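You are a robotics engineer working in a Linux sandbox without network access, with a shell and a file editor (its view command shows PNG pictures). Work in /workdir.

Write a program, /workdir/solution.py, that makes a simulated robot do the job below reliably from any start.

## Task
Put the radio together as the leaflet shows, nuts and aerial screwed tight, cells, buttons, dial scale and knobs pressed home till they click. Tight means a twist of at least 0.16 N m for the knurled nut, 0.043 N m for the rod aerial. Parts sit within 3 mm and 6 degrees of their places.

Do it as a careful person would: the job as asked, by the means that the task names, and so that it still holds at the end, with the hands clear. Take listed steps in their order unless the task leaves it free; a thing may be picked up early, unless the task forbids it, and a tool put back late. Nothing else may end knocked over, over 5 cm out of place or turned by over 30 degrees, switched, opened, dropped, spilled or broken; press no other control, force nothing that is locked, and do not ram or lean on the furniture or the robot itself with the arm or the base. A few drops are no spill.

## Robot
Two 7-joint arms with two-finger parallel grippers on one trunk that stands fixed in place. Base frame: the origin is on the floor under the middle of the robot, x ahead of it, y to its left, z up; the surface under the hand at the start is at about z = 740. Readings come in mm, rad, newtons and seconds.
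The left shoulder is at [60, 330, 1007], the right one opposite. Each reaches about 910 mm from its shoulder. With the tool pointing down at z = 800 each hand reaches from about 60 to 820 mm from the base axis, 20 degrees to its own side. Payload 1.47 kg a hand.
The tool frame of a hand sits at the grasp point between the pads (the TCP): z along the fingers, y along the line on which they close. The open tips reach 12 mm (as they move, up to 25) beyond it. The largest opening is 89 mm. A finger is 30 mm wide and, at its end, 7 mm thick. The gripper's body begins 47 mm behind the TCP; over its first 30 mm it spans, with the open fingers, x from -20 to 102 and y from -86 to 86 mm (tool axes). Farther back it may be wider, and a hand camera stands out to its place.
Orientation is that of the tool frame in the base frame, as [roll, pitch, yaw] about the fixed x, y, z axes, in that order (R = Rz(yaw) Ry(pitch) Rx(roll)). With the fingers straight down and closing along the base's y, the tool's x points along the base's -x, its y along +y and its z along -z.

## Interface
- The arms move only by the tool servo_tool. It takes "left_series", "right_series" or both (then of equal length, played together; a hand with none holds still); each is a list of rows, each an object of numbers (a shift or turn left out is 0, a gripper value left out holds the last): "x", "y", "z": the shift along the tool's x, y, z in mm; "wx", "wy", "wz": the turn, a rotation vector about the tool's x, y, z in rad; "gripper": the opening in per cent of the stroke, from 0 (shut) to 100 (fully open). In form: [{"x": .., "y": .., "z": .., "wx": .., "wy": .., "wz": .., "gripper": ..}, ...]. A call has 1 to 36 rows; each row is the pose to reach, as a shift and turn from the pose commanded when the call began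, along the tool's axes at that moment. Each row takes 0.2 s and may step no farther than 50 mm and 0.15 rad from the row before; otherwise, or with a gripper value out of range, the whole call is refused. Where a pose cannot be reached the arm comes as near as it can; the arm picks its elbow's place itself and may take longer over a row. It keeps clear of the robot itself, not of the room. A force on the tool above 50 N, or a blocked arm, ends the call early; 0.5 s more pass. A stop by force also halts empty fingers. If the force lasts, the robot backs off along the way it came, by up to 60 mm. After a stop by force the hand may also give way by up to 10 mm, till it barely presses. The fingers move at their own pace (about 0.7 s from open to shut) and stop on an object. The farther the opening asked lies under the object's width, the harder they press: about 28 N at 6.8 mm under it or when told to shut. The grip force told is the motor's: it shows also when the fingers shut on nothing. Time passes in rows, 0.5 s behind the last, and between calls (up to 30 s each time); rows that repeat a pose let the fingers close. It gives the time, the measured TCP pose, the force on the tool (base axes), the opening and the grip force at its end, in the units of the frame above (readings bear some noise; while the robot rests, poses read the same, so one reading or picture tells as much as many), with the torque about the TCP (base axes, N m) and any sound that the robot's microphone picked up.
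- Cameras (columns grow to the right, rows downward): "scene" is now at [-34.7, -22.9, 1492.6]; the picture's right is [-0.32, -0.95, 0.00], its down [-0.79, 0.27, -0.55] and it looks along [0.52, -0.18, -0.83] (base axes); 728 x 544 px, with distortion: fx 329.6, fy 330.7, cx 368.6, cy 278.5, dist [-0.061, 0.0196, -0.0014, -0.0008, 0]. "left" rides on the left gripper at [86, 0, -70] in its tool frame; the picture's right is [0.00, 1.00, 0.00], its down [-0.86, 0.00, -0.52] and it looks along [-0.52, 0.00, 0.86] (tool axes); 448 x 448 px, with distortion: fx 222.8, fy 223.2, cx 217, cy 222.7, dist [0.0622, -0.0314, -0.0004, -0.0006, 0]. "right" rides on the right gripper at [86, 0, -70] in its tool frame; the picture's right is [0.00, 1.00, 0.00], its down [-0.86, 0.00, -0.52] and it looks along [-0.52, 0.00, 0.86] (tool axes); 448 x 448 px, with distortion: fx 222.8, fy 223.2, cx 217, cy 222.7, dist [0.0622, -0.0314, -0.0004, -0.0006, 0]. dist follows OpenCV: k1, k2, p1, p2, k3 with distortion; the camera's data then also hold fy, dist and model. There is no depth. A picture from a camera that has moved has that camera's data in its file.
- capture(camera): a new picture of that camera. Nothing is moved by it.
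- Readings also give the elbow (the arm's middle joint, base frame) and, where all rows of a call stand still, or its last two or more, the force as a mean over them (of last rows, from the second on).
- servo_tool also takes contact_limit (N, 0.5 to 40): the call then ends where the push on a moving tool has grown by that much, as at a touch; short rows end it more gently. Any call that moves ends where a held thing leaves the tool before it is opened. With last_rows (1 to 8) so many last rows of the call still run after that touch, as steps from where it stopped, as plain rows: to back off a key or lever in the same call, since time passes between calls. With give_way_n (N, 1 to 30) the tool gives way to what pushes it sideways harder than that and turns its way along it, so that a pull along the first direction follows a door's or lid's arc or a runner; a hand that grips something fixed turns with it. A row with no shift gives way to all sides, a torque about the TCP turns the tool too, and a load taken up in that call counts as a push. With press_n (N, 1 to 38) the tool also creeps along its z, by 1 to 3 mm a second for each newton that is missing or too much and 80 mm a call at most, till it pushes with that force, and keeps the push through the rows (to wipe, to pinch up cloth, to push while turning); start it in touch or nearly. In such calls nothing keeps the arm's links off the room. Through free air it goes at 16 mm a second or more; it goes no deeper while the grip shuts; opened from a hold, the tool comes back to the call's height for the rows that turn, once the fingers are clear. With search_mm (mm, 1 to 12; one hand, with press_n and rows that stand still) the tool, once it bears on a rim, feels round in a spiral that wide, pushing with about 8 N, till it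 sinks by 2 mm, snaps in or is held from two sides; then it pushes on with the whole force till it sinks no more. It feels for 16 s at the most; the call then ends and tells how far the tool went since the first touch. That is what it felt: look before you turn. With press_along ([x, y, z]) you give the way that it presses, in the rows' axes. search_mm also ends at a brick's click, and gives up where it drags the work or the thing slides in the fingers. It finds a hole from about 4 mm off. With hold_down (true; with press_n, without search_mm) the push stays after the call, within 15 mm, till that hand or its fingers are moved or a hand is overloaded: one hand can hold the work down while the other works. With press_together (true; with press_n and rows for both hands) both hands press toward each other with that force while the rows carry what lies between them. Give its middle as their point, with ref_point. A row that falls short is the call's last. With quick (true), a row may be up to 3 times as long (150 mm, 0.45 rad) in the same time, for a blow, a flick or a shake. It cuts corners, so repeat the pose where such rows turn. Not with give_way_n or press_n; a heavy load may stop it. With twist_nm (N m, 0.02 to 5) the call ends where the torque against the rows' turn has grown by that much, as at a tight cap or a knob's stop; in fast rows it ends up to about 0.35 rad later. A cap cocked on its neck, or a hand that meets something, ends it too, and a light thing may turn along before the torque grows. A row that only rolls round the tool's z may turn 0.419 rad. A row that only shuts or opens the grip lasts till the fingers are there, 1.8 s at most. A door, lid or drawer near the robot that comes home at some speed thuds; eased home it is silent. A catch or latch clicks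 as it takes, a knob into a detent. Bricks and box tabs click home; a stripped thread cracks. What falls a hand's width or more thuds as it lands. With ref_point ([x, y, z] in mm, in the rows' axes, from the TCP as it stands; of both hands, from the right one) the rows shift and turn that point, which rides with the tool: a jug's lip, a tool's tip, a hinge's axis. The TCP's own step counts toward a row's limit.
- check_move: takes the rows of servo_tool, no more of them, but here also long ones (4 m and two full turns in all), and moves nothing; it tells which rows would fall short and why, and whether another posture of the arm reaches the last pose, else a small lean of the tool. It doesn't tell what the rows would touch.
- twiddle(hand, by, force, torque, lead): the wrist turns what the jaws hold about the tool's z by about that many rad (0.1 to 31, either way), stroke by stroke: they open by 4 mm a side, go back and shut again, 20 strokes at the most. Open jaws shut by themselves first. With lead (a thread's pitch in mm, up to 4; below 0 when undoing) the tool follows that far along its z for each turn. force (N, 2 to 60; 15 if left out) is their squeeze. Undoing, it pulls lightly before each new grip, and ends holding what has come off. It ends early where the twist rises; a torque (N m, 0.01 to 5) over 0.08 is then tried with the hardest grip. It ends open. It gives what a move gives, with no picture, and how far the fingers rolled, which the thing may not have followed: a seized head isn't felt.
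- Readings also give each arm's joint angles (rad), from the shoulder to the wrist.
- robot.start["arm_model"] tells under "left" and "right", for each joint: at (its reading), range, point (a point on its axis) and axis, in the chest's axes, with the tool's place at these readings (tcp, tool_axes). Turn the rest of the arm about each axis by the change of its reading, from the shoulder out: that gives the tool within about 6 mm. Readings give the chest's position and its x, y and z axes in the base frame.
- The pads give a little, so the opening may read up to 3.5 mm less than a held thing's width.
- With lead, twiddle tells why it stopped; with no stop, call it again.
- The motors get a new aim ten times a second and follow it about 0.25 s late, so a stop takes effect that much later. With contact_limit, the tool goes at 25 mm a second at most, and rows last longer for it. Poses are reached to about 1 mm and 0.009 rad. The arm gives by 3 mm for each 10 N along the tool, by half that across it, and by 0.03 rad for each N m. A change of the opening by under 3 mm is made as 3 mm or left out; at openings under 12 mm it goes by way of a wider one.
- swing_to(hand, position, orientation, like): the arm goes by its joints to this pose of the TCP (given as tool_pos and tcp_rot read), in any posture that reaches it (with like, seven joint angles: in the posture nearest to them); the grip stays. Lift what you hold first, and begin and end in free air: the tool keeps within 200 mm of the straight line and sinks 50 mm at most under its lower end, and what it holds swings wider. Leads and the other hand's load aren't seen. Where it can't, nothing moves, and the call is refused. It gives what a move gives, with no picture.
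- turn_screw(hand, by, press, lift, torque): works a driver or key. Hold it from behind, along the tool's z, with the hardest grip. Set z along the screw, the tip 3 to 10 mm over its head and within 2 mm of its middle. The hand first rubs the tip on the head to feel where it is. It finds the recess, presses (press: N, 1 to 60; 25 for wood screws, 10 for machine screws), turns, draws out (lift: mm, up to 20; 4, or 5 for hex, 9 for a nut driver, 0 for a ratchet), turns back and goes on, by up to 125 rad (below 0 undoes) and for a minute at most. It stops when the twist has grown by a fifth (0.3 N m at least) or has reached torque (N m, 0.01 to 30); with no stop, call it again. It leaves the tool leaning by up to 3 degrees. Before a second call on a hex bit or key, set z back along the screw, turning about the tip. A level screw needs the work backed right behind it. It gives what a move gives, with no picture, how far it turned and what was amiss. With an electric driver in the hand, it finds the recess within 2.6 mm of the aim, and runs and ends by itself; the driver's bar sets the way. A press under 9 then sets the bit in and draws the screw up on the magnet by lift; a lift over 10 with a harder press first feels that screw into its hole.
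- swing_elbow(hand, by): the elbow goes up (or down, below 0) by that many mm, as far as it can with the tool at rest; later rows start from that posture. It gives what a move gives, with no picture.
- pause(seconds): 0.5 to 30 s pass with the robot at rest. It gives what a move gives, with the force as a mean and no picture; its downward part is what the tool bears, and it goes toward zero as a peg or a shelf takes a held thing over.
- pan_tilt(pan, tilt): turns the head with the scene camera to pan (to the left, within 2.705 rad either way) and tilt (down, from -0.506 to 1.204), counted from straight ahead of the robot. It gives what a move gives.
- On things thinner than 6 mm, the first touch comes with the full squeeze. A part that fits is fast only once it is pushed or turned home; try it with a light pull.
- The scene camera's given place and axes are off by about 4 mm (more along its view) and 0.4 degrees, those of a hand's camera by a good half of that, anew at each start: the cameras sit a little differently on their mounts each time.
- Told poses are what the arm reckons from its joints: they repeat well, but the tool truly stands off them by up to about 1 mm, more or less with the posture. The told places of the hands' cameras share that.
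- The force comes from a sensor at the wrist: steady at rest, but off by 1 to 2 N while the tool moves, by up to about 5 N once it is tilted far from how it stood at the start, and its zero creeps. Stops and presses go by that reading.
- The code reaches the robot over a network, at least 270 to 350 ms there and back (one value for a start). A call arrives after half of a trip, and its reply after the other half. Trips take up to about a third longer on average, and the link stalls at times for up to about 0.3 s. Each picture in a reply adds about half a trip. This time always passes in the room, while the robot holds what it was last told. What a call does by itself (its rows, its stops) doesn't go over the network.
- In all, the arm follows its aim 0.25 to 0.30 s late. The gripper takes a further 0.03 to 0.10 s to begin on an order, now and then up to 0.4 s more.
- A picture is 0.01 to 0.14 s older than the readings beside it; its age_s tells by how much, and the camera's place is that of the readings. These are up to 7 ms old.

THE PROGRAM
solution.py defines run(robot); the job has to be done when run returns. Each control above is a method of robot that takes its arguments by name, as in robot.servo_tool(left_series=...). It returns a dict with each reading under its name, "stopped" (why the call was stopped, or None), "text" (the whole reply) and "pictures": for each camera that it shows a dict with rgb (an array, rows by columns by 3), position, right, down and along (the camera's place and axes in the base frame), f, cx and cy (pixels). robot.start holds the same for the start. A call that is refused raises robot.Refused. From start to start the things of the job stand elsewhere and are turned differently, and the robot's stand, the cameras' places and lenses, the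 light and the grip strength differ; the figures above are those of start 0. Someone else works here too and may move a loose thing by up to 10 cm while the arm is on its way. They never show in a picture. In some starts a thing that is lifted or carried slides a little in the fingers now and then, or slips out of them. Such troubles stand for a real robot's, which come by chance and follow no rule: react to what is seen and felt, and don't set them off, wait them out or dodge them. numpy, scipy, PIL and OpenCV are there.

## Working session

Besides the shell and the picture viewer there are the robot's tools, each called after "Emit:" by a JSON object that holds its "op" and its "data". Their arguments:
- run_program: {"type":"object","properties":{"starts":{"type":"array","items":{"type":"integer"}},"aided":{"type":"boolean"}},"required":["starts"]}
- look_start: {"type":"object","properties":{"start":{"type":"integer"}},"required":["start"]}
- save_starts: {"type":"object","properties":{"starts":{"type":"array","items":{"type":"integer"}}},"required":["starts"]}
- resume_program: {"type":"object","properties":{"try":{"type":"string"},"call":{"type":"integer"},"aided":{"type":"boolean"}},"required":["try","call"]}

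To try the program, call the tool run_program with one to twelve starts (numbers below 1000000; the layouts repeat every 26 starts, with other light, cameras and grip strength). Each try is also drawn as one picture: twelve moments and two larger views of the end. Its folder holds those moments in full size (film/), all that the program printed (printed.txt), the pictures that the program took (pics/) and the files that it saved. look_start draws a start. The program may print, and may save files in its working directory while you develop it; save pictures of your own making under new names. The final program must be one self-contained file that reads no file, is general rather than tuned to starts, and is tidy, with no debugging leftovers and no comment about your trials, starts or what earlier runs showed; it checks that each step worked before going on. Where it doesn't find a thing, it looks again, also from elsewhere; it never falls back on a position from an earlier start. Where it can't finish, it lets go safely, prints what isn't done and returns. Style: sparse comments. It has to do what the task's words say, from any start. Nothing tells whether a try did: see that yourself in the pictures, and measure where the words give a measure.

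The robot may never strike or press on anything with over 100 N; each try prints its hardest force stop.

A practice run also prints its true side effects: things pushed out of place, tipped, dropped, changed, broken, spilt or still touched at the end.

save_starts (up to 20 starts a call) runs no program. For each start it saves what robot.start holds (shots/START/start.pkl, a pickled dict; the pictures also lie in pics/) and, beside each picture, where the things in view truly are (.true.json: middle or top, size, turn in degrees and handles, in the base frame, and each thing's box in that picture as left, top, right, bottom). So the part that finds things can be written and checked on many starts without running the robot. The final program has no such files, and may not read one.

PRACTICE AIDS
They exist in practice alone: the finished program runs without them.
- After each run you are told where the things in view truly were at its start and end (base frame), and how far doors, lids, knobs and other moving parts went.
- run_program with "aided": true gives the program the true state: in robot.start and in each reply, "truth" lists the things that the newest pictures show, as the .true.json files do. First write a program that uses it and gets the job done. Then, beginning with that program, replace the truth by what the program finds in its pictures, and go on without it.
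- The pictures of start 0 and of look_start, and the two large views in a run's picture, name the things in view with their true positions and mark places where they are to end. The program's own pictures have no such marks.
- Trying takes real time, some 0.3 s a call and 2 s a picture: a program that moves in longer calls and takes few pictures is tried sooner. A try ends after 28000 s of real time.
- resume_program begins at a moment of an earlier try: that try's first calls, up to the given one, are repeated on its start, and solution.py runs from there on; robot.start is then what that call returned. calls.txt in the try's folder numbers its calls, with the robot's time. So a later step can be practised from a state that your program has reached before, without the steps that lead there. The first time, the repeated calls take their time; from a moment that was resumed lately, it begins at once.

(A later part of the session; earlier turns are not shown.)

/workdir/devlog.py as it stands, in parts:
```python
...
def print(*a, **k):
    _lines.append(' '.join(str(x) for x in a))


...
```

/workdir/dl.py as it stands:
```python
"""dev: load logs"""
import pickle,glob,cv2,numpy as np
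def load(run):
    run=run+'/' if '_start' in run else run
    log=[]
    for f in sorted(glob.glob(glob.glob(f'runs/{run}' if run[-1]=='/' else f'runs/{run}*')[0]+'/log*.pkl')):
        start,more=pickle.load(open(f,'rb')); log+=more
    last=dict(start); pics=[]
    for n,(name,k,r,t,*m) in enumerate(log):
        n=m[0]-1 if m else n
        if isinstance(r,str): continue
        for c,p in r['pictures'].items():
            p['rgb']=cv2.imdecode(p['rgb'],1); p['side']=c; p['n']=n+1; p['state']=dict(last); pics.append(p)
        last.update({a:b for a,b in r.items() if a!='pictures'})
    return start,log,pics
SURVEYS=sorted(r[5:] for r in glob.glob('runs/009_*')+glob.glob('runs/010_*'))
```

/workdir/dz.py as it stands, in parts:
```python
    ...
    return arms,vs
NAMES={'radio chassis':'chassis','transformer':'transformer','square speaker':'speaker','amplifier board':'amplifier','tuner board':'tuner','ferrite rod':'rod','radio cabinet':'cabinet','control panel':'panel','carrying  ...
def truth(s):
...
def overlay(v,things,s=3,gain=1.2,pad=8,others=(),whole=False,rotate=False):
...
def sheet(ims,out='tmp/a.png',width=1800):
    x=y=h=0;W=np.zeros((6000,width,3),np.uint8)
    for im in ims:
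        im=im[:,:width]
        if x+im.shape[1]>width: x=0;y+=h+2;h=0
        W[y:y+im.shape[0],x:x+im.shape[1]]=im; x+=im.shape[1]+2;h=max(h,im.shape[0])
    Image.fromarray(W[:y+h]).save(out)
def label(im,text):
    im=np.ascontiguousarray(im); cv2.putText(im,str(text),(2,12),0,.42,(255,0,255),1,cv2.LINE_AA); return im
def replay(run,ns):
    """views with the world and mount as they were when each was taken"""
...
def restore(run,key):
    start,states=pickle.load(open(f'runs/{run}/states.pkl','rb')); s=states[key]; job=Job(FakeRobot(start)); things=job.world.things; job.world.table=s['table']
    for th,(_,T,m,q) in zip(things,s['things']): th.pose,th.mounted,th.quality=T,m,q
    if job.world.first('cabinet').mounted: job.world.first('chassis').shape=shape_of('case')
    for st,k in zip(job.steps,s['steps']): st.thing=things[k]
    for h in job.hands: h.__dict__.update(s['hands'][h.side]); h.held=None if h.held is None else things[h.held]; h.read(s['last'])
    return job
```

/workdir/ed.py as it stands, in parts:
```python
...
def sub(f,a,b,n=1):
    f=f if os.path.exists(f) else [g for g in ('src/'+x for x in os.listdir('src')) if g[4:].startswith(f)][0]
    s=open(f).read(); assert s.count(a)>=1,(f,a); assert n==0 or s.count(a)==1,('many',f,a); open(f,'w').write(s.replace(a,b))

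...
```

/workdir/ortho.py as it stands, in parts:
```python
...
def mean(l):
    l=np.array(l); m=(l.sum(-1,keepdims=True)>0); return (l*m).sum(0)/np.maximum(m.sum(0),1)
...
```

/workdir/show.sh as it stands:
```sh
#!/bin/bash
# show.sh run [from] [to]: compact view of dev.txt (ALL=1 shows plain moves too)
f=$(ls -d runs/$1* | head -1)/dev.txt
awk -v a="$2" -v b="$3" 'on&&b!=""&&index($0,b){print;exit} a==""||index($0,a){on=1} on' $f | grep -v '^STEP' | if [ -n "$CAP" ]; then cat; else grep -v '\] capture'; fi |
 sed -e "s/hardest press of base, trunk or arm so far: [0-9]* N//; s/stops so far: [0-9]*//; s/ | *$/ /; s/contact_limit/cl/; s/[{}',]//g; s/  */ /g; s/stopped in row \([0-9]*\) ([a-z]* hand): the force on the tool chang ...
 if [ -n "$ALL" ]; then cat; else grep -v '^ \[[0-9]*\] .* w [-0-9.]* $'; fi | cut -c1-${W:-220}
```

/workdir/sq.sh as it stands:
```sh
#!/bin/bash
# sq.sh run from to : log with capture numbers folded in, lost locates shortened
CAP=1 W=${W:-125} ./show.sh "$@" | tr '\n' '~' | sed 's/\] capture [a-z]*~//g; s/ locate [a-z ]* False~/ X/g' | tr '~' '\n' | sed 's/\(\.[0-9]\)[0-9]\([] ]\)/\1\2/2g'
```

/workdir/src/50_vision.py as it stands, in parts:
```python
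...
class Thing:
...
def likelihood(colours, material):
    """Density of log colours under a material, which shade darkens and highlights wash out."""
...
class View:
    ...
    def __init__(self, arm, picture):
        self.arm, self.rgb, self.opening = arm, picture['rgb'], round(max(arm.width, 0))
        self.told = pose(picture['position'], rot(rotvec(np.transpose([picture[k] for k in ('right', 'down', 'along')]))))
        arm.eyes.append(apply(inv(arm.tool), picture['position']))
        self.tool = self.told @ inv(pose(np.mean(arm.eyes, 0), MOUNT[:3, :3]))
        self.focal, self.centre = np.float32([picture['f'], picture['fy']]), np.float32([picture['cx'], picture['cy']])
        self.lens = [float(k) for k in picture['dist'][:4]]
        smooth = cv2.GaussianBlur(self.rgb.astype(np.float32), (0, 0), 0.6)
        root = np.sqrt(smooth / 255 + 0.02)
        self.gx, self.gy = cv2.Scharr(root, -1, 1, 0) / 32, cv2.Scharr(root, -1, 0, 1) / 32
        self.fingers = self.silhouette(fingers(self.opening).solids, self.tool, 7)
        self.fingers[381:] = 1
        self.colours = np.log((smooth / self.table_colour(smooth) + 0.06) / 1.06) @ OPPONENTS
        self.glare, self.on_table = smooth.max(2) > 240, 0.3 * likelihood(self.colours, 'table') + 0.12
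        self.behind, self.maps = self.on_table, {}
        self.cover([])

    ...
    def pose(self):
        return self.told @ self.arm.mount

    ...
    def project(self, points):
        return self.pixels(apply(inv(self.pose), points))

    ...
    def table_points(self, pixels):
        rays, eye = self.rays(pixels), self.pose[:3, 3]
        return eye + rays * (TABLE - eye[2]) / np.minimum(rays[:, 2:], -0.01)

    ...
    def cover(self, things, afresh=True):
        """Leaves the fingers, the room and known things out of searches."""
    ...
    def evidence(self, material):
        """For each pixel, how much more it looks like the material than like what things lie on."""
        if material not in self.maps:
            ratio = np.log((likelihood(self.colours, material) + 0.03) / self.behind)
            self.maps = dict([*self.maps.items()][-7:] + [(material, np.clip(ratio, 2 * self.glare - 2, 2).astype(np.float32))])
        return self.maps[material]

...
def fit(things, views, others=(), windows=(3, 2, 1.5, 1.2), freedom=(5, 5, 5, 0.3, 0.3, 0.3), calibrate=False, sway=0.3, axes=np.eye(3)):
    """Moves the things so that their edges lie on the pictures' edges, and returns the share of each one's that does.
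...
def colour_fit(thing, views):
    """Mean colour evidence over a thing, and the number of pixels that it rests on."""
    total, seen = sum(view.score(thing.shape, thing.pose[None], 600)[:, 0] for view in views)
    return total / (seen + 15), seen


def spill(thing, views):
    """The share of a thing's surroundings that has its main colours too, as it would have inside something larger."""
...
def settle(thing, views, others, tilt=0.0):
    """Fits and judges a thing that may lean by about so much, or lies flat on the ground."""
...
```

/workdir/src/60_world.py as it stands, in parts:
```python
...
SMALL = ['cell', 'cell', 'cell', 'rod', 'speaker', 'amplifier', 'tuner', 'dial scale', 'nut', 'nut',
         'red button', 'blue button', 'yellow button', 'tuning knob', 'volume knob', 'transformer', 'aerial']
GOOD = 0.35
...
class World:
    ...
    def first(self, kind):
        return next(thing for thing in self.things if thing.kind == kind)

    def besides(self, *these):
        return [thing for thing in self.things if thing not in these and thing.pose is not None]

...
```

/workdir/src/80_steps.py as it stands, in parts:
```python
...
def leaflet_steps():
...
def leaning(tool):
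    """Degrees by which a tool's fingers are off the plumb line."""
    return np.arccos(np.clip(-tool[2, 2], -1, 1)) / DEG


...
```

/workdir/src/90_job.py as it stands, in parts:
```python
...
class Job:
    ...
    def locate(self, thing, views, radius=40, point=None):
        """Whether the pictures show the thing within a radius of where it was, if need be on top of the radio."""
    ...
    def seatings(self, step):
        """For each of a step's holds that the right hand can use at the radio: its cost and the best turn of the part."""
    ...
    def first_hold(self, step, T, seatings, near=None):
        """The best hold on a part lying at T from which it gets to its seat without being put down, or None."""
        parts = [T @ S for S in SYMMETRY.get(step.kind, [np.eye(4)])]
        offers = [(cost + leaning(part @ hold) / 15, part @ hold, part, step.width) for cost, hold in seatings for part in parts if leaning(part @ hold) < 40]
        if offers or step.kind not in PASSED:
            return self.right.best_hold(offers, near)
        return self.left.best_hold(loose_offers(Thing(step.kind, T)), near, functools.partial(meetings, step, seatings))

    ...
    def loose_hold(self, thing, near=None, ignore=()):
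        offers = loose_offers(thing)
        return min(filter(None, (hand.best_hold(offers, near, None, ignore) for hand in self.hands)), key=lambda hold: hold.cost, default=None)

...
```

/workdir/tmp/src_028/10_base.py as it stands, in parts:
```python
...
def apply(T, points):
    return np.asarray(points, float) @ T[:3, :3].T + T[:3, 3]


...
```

View /workdir/tmp/a.png

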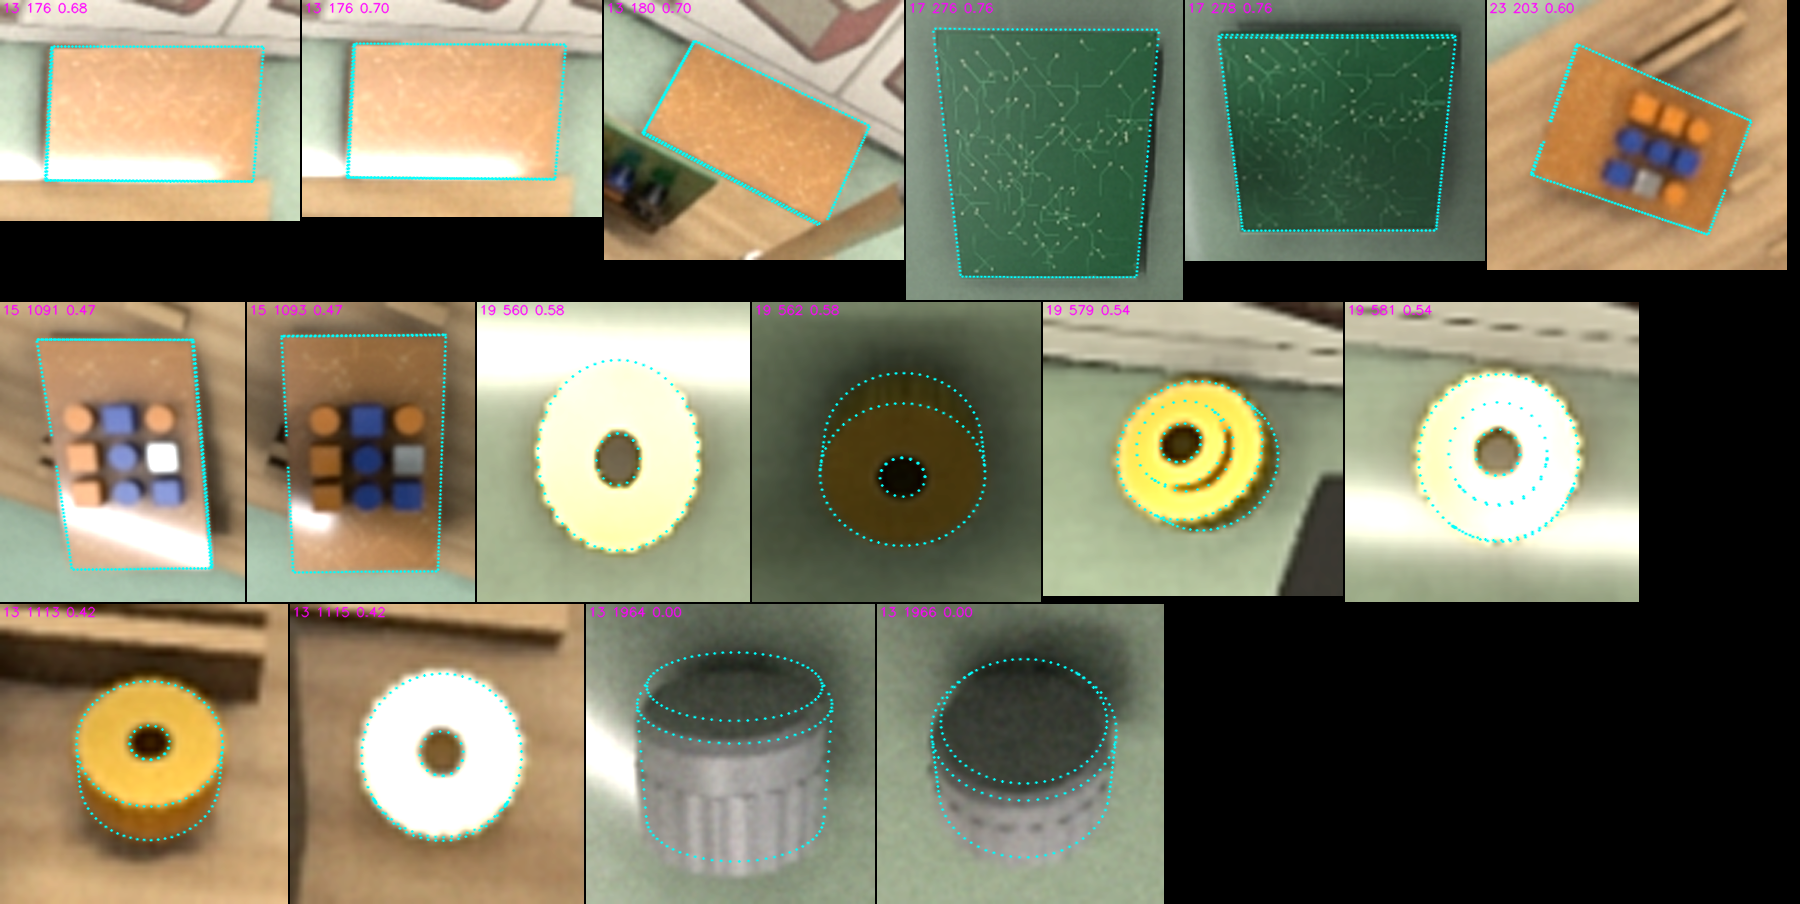

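```bash
cd /workdir && cat > q.py <<'E'
from dz import *
w,arms,vs=replay('028_start13',(1964,1966)); t=w.first('tuning knob')
for v in vs: v.cover(w.besides(t))
s=settle(Thing(t.kind,t.pose),vs,w.besides(t),0.1)
print(s.quality,colour_fit(s,vs),spill(s,vs),fit([s],vs,w.besides(t)))
for v in vs:
    for p in ((0,0,16),(-13,0,10),(-13,0,3)):
        u=v.project(apply(s.pose,[p]))[0].round().astype(int); print(v.colours[u[1]-2:u[1]+3,u[0]-2:u[0]+3].mean((0,1)),v.evidence('light')[u[1],u[0]],v.evidence('dark')[u[1],u[0]])
print('holds')
def holds(run,ns,kind,radius=150):
    w,arms,vs=replay(run,ns); t=w.first(kind); job=Job.__new__(Job); job.world=w; job.left,job.right=arms['left'],arms['right']; job.hands=(job.right,job.left); job.steps=leaflet_steps()
    job.locate(t,vs,radius); t0=time.time(); h=job.loose_hold(t); print(run,h and (round(h.cost,1),h.hand.side,h.width,h.opening,round(leaning(h.tool))),time.time()-t0)
holds('028_start17',(176,),'amplifier'); holds('028_start23',(205,),'amplifier');holds('028_start23',(203,),'amplifier'); holds('028_start13',(176,180),'amplifier')
for run in ('028_start14','028_start16','028_start22','028_start24'):
  for k in range(20):
    try: job=restore(run,str(k))
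    except KeyError: continue
    st=job.steps[k]; t0=time.time(); s=job.seatings(st); h=job.first_hold(st,st.thing.pose,s); l=None if h else job.loose_hold(st.thing)
    print(run[9:],st.kind,[round(float(c),1) for c,_ in s],h and (round(float(h.cost),1),h.hand.side,h.opening),'' if h else l and (round(float(l.cost),1),l.hand.side),round(time.time()-t0,1))
E
python3 q.py
```

```text
0.11459064571910405 (np.float32(0.022492528), np.float32(3942.312)) 0.08776978417266187 [0.29]
[-0.94  0.    0.  ] -2.0 -0.010169421
[-0.02  0.1   0.14] 2.0 1.7888728
[0.04 0.11 0.14] 2.0 1.3307346
[-0.93  0.01  0.01] -1.8767335 1.7906737
[-0.16  0.09  0.13] 2.0 2.0
[0.01 0.1  0.14] 2.0 1.4711903
holds
  locate amplifier False
028_start17 (np.float64(2.2), 'right', 70, 88, 3) 0.1534583568572998
  locate amplifier True 0.58 [680.79  20.49 769.98] moved [-2.37  2.98 10.08] tilt 86.9 
028_start23 (np.float64(2.8), 'left', 70, 88, 25) 0.06486177444458008
  locate amplifier True 0.6 [680.37  15.06 766.49] moved [-13.16   9.9  -98.96] tilt 64.9 
028_start23 (np.float64(2.6), 'left', 44, 62, 0) 0.23226141929626465
  locate amplifier True 0.71 [ 759.32 -178.6   745.15] moved [  24.19 -103.38 -122.5 ] tilt 90.0 
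028_start13 (np.float64(2.1), 'right', 70, 88, 0) 0.35843491554260254
14 transformer [0.1] None (0.2, 'right') 0.4
14 speaker [0.0] (1.2, 'left', 76)  0.7
14 amplifier [0.0, 0.0] (0.3, 'right', 19.6)  0.0
14 tuner [0.1, 0.1] (0.2, 'right', 19.6)  0.0
14 cell [0.0, 0.7] (0.2, 'right', 43.2)  0.0
14 cell [0.0, 0.7, 0.0, 0.6] (0.2, 'right', 43.2)  0.0
14 cell [0.0, 0.6] (2.6, 'right', 43.2)  0.0
14 rod [0.0, 0.0] None (1.4, 'left') 0.3
14 cabinet [0.1, 1.2, 2.4, 0.1, 1.2, 2.4, 0.0, 1.1, 2.3, 0.0, 1.1, 2.4] (0.1, 'right', 21.7)  0.0
14 panel [0.1, 0.0] (0.3, 'right', 41.3)  0.0
14 handle [0.0, 0.0] None (12.3, 'right') 0.5
16 transformer [0.1] (0.1, 'right', 31)  0.0
16 speaker [0.1, 0.1] (0.3, 'left', 44.2)  0.6
16 amplifier [0.0, 1.8] (0.3, 'right', 19.6)  0.0
16 tuner [0.0, 1.4] (0.4, 'right', 19.6)  0.0
16 cell [0.2, 0.7] (0.2, 'right', 43.2)  0.0
16 cell [0.2, 0.7, 0.4, 1.1] (13.9, 'right', 31.2)  0.1
16 cell [0.5, 1.0] (1.3, 'right', 43.2)  0.0
16 rod [0.0, 2.2] (0.1, 'right', 30.8)  0.0
16 cabinet [0.0, 1.1, 3.0, 1.3, 2.3, 2.8, 0.0, 1.1, 2.2, 2.0, 3.1, 3.4] (4.3, 'right', 21.7)  0.1
16 panel [0.0, 2.0] (0.1, 'right', 41.3)  0.0
16 handle [0.0, 2.0] (0.1, 'right', 33.6)  0.0
16 nut [0.1] (0.2, 'right', 40)  0.0
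16 nut [0.0] (0.1, 'right', 40)  0.0
16 red button [0.1, 0.1] None (0.0, 'left') 0.7
16 yellow button [0.1, 0.1] None (0.5, 'right') 0.7
16 blue button [0.1, 0.1] (0.3, 'right', 34)  0.2
16 dial scale [0.1, 0.1] (0.1, 'right', 86)  0.0
16 volume knob [0.1, 0.1] (0.1, 'right', 40)  0.0
16 tuning knob [0.0, 0.0] (0.1, 'right', 46)  0.0
16 aerial [0.0] (0.1, 'right', 27)  0.0
22 transformer [0.0] (0.1, 'right', 31)  0.0
22 speaker [0.0, 0.8] (0.9, 'left', 44.2)  0.6
22 amplifier [0.0, 0.0] (0.4, 'right', 19.6)  0.0
22 tuner [0.0, 0.0] (0.2, 'right', 19.6)  0.0
22 cell [0.0, 0.7] (0.1, 'right', 43.2)  0.0
22 cell [0.0, 0.7, 0.0, 0.6] (0.9, 'right', 43.2)  0.0
22 cell [0.0, 0.7] (0.1, 'right', 43.2)  0.0
22 rod [0.0, 0.0] None (0.9, 'left') 0.3
22 cabinet [0.1, 1.1, 2.3, 0.0, 1.2, 2.4, 0.0, 1.1, 2.3, 0.0, 1.1, 2.3] (0.1, 'right', 21.7)  0.0
22 panel [0.0, 0.0] (0.1, 'right', 41.3)  0.0
22 handle [0.0, 0.0] None (0.6, 'right') 0.2
22 nut [0.0] (0.1, 'right', 40)  0.1
22 nut [0.0] None (0.2, 'left') 0.6
22 red button [0.0, 0.4] (0.5, 'right', 34)  0.2
22 yellow button [0.0, 0.6] (0.3, 'right', 34)  0.2
22 blue button [0.0, 0.8] (0.1, 'right', 34)  0.0
22 dial scale [0.0, 1.6] (0.0, 'right', 86)  0.0
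22 volume knob [0.0, 0.4] (0.0, 'right', 40)  0.0
22 tuning knob [0.0, 2.3] (0.0, 'right', 46)  0.0
22 aerial [0.0] (0.0, 'right', 27)  0.0
24 transformer [0.1] None (0.0, 'left') 0.3
24 speaker [0.1, 0.1] (0.3, 'left', 44.2)  0.6
24 amplifier [0.0, 1.6] (0.3, 'right', 19.6)  0.0
24 tuner [0.0, 1.8] (0.1, 'right', 19.6)  0.0
24 cell [0.2, 0.7] (0.3, 'right', 43.2)  0.0
24 cell [0.2, 0.7, 0.2, 1.0] (0.2, 'right', 43.2)  0.0
24 cell [0.2, 1.0] (1.8, 'right', 43.2)  0.0
24 rod [0.1, 0.7] (0.2, 'right', 30.8)  0.0
24 cabinet [0.1, 1.1, 2.7, 1.4, 2.9, 3.5, 0.1, 1.1, 2.7, 0.3, 1.8, 2.6] (0.1, 'right', 21.7)  0.0
24 panel [0.1, 1.1] (0.1, 'right', 41.3)  0.0
24 handle [0.1, 0.7] (0.1, 'right', 33.6)  0.0
24 nut [0.1] (0.3, 'right', 40)  0.1
24 nut [0.0] (0.0, 'right', 40)  0.0
24 red button [0.1, 0.1] None (1.6, 'right') 0.8
24 yellow button [0.1, 0.1] (0.1, 'right', 34)  0.0
24 blue button [0.1, 0.1] (0.1, 'right', 34)  0.1
24 dial scale [0.1, 0.1] (0.1, 'right', 86)  0.0
24 volume knob [0.1, 0.1] (0.4, 'right', 40)  0.3
24 tuning knob [0.0, 0.1] (0.2, 'right', 46)  0.1
24 aerial [0.0] (0.0, 'right', 27)  0.0
```

```bash
cd /workdir && cat ed.py && python3 - <<'E'
from ed import *
sub('50_vision',"self.glare, self.on_table = smooth.max(2) > 240, 0.3 * likelihood(self.colours, 'table') + 0.12","""self.blank = (smooth.max(2) > 240) | (np.abs(self.colours - (-1.1, 0, 0)) < (0.35, 0.06, 0.06)).all(2)  # glare or deep shade
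        self.on_table = 0.3 * likelihood(self.colours, 'table') + 0.12""")
sub('50_vision',"2 * self.glare - 2","2 * self.blank - 2")
E
cat > q.py <<'E'
from dz import *
ims=[]
def case(run,kind,ns,point=None,radius=60,whole=False):
    w,arms,vs=replay(run,ns); c=[t for t in w.things if t.kind.startswith(kind) and not t.mounted]
    t=min(c,key=lambda t:1e4 if t.pose is None else np.linalg.norm(t.middle-vs[-1].tool[:3,3]))
    job=Job.__new__(Job); job.world=w
    p=point if point is not None else (t.middle if t.pose is not None else vs[-1].table_points(np.array([[224.,170]]))[0])
    ok=job.locate(t,vs,radius,np.array(p,float))
    if t.pose is not None:
        print(run,kind,ns,ok,t.pose[2,:3])
        ims.extend(label(overlay(v,[t],600 if whole else 300,others=w.besides(t),pad=12,whole=whole),f'{run[9:]} {v.n} {t.quality:.2f}') for v in vs)
case('028_start17','ampl',(176,),None,150,True)
case('028_start13','tuning',(1964,1966))
sheet(ims)
E
python3 q.py; ./sq.sh 028_start17 150 200
```

```text
import os
def sub(f,a,b,n=1):
    f=f if os.path.exists(f) else [g for g in ('src/'+x for x in os.listdir('src')) if g[4:].startswith(f)][0]
    s=open(f).read(); assert s.count(a)>=1,(f,a); assert n==0 or s.count(a)==1,('many',f,a); open(f,'w').write(s.replace(a,b))

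def block(f,start,end,new):
    f=[g for g in ('src/'+x for x in os.listdir('src')) if g[4:].startswith(f)][0]
    s=open(f).read(); a=s.index(start); b=s.index(end,a+1) if end else len(s); open(f,'w').write(s[:a]+new+s[b:])
  locate amplifier False
028_start17 ampl (176,) False [ 0.32  0.95 -0.05]
  locate tuning knob True 0.48 [ 395.26 -138.52  753.65] moved [2.49 0.71 0.  ] tilt 90.0 
028_start13 tuning (1964, 1966) True [-1.  0. -0.]
 [76 [78 locate transformer True 0.6 [334.1 -58.32 750.9] moved [4.1 1.6 0.] tilt 0.0 
 [85 load kept 0.56 [-0.0 -0.1 -0.0 -0.1 -0.0 -0.0]
 radio 0.6 [0.03 0.2 -0.3 0.5]
 [88 load kept 0.46 [0.0 -0.0 0.0 0.0 -0.0 0.1]
 radio 0.52 [0.0 -0.3 0.4 -0.3]
 at entry 0 0 [-0.22 0.3 0.2 -4.4 -1.5 0.8]
 [90] 180.0 servo r 5 cl: 5 [311.3 -358.5 790.2] F [0.2 0.1 0.2] w 12.7 TOUCH 5
 down -0.3 [0.28 0.4 -0.2 -4.4 -1.5 0.8] [0.2 0.1 0.2]
 [93 radio 0.6 [-0.08 0.3 -0.0 0.8]
 inspect 0.48 1.8 [0.2 0.0 -0.0 -0.9 3.4 -0.0]
=== 1 speaker at call 93
 [100
```

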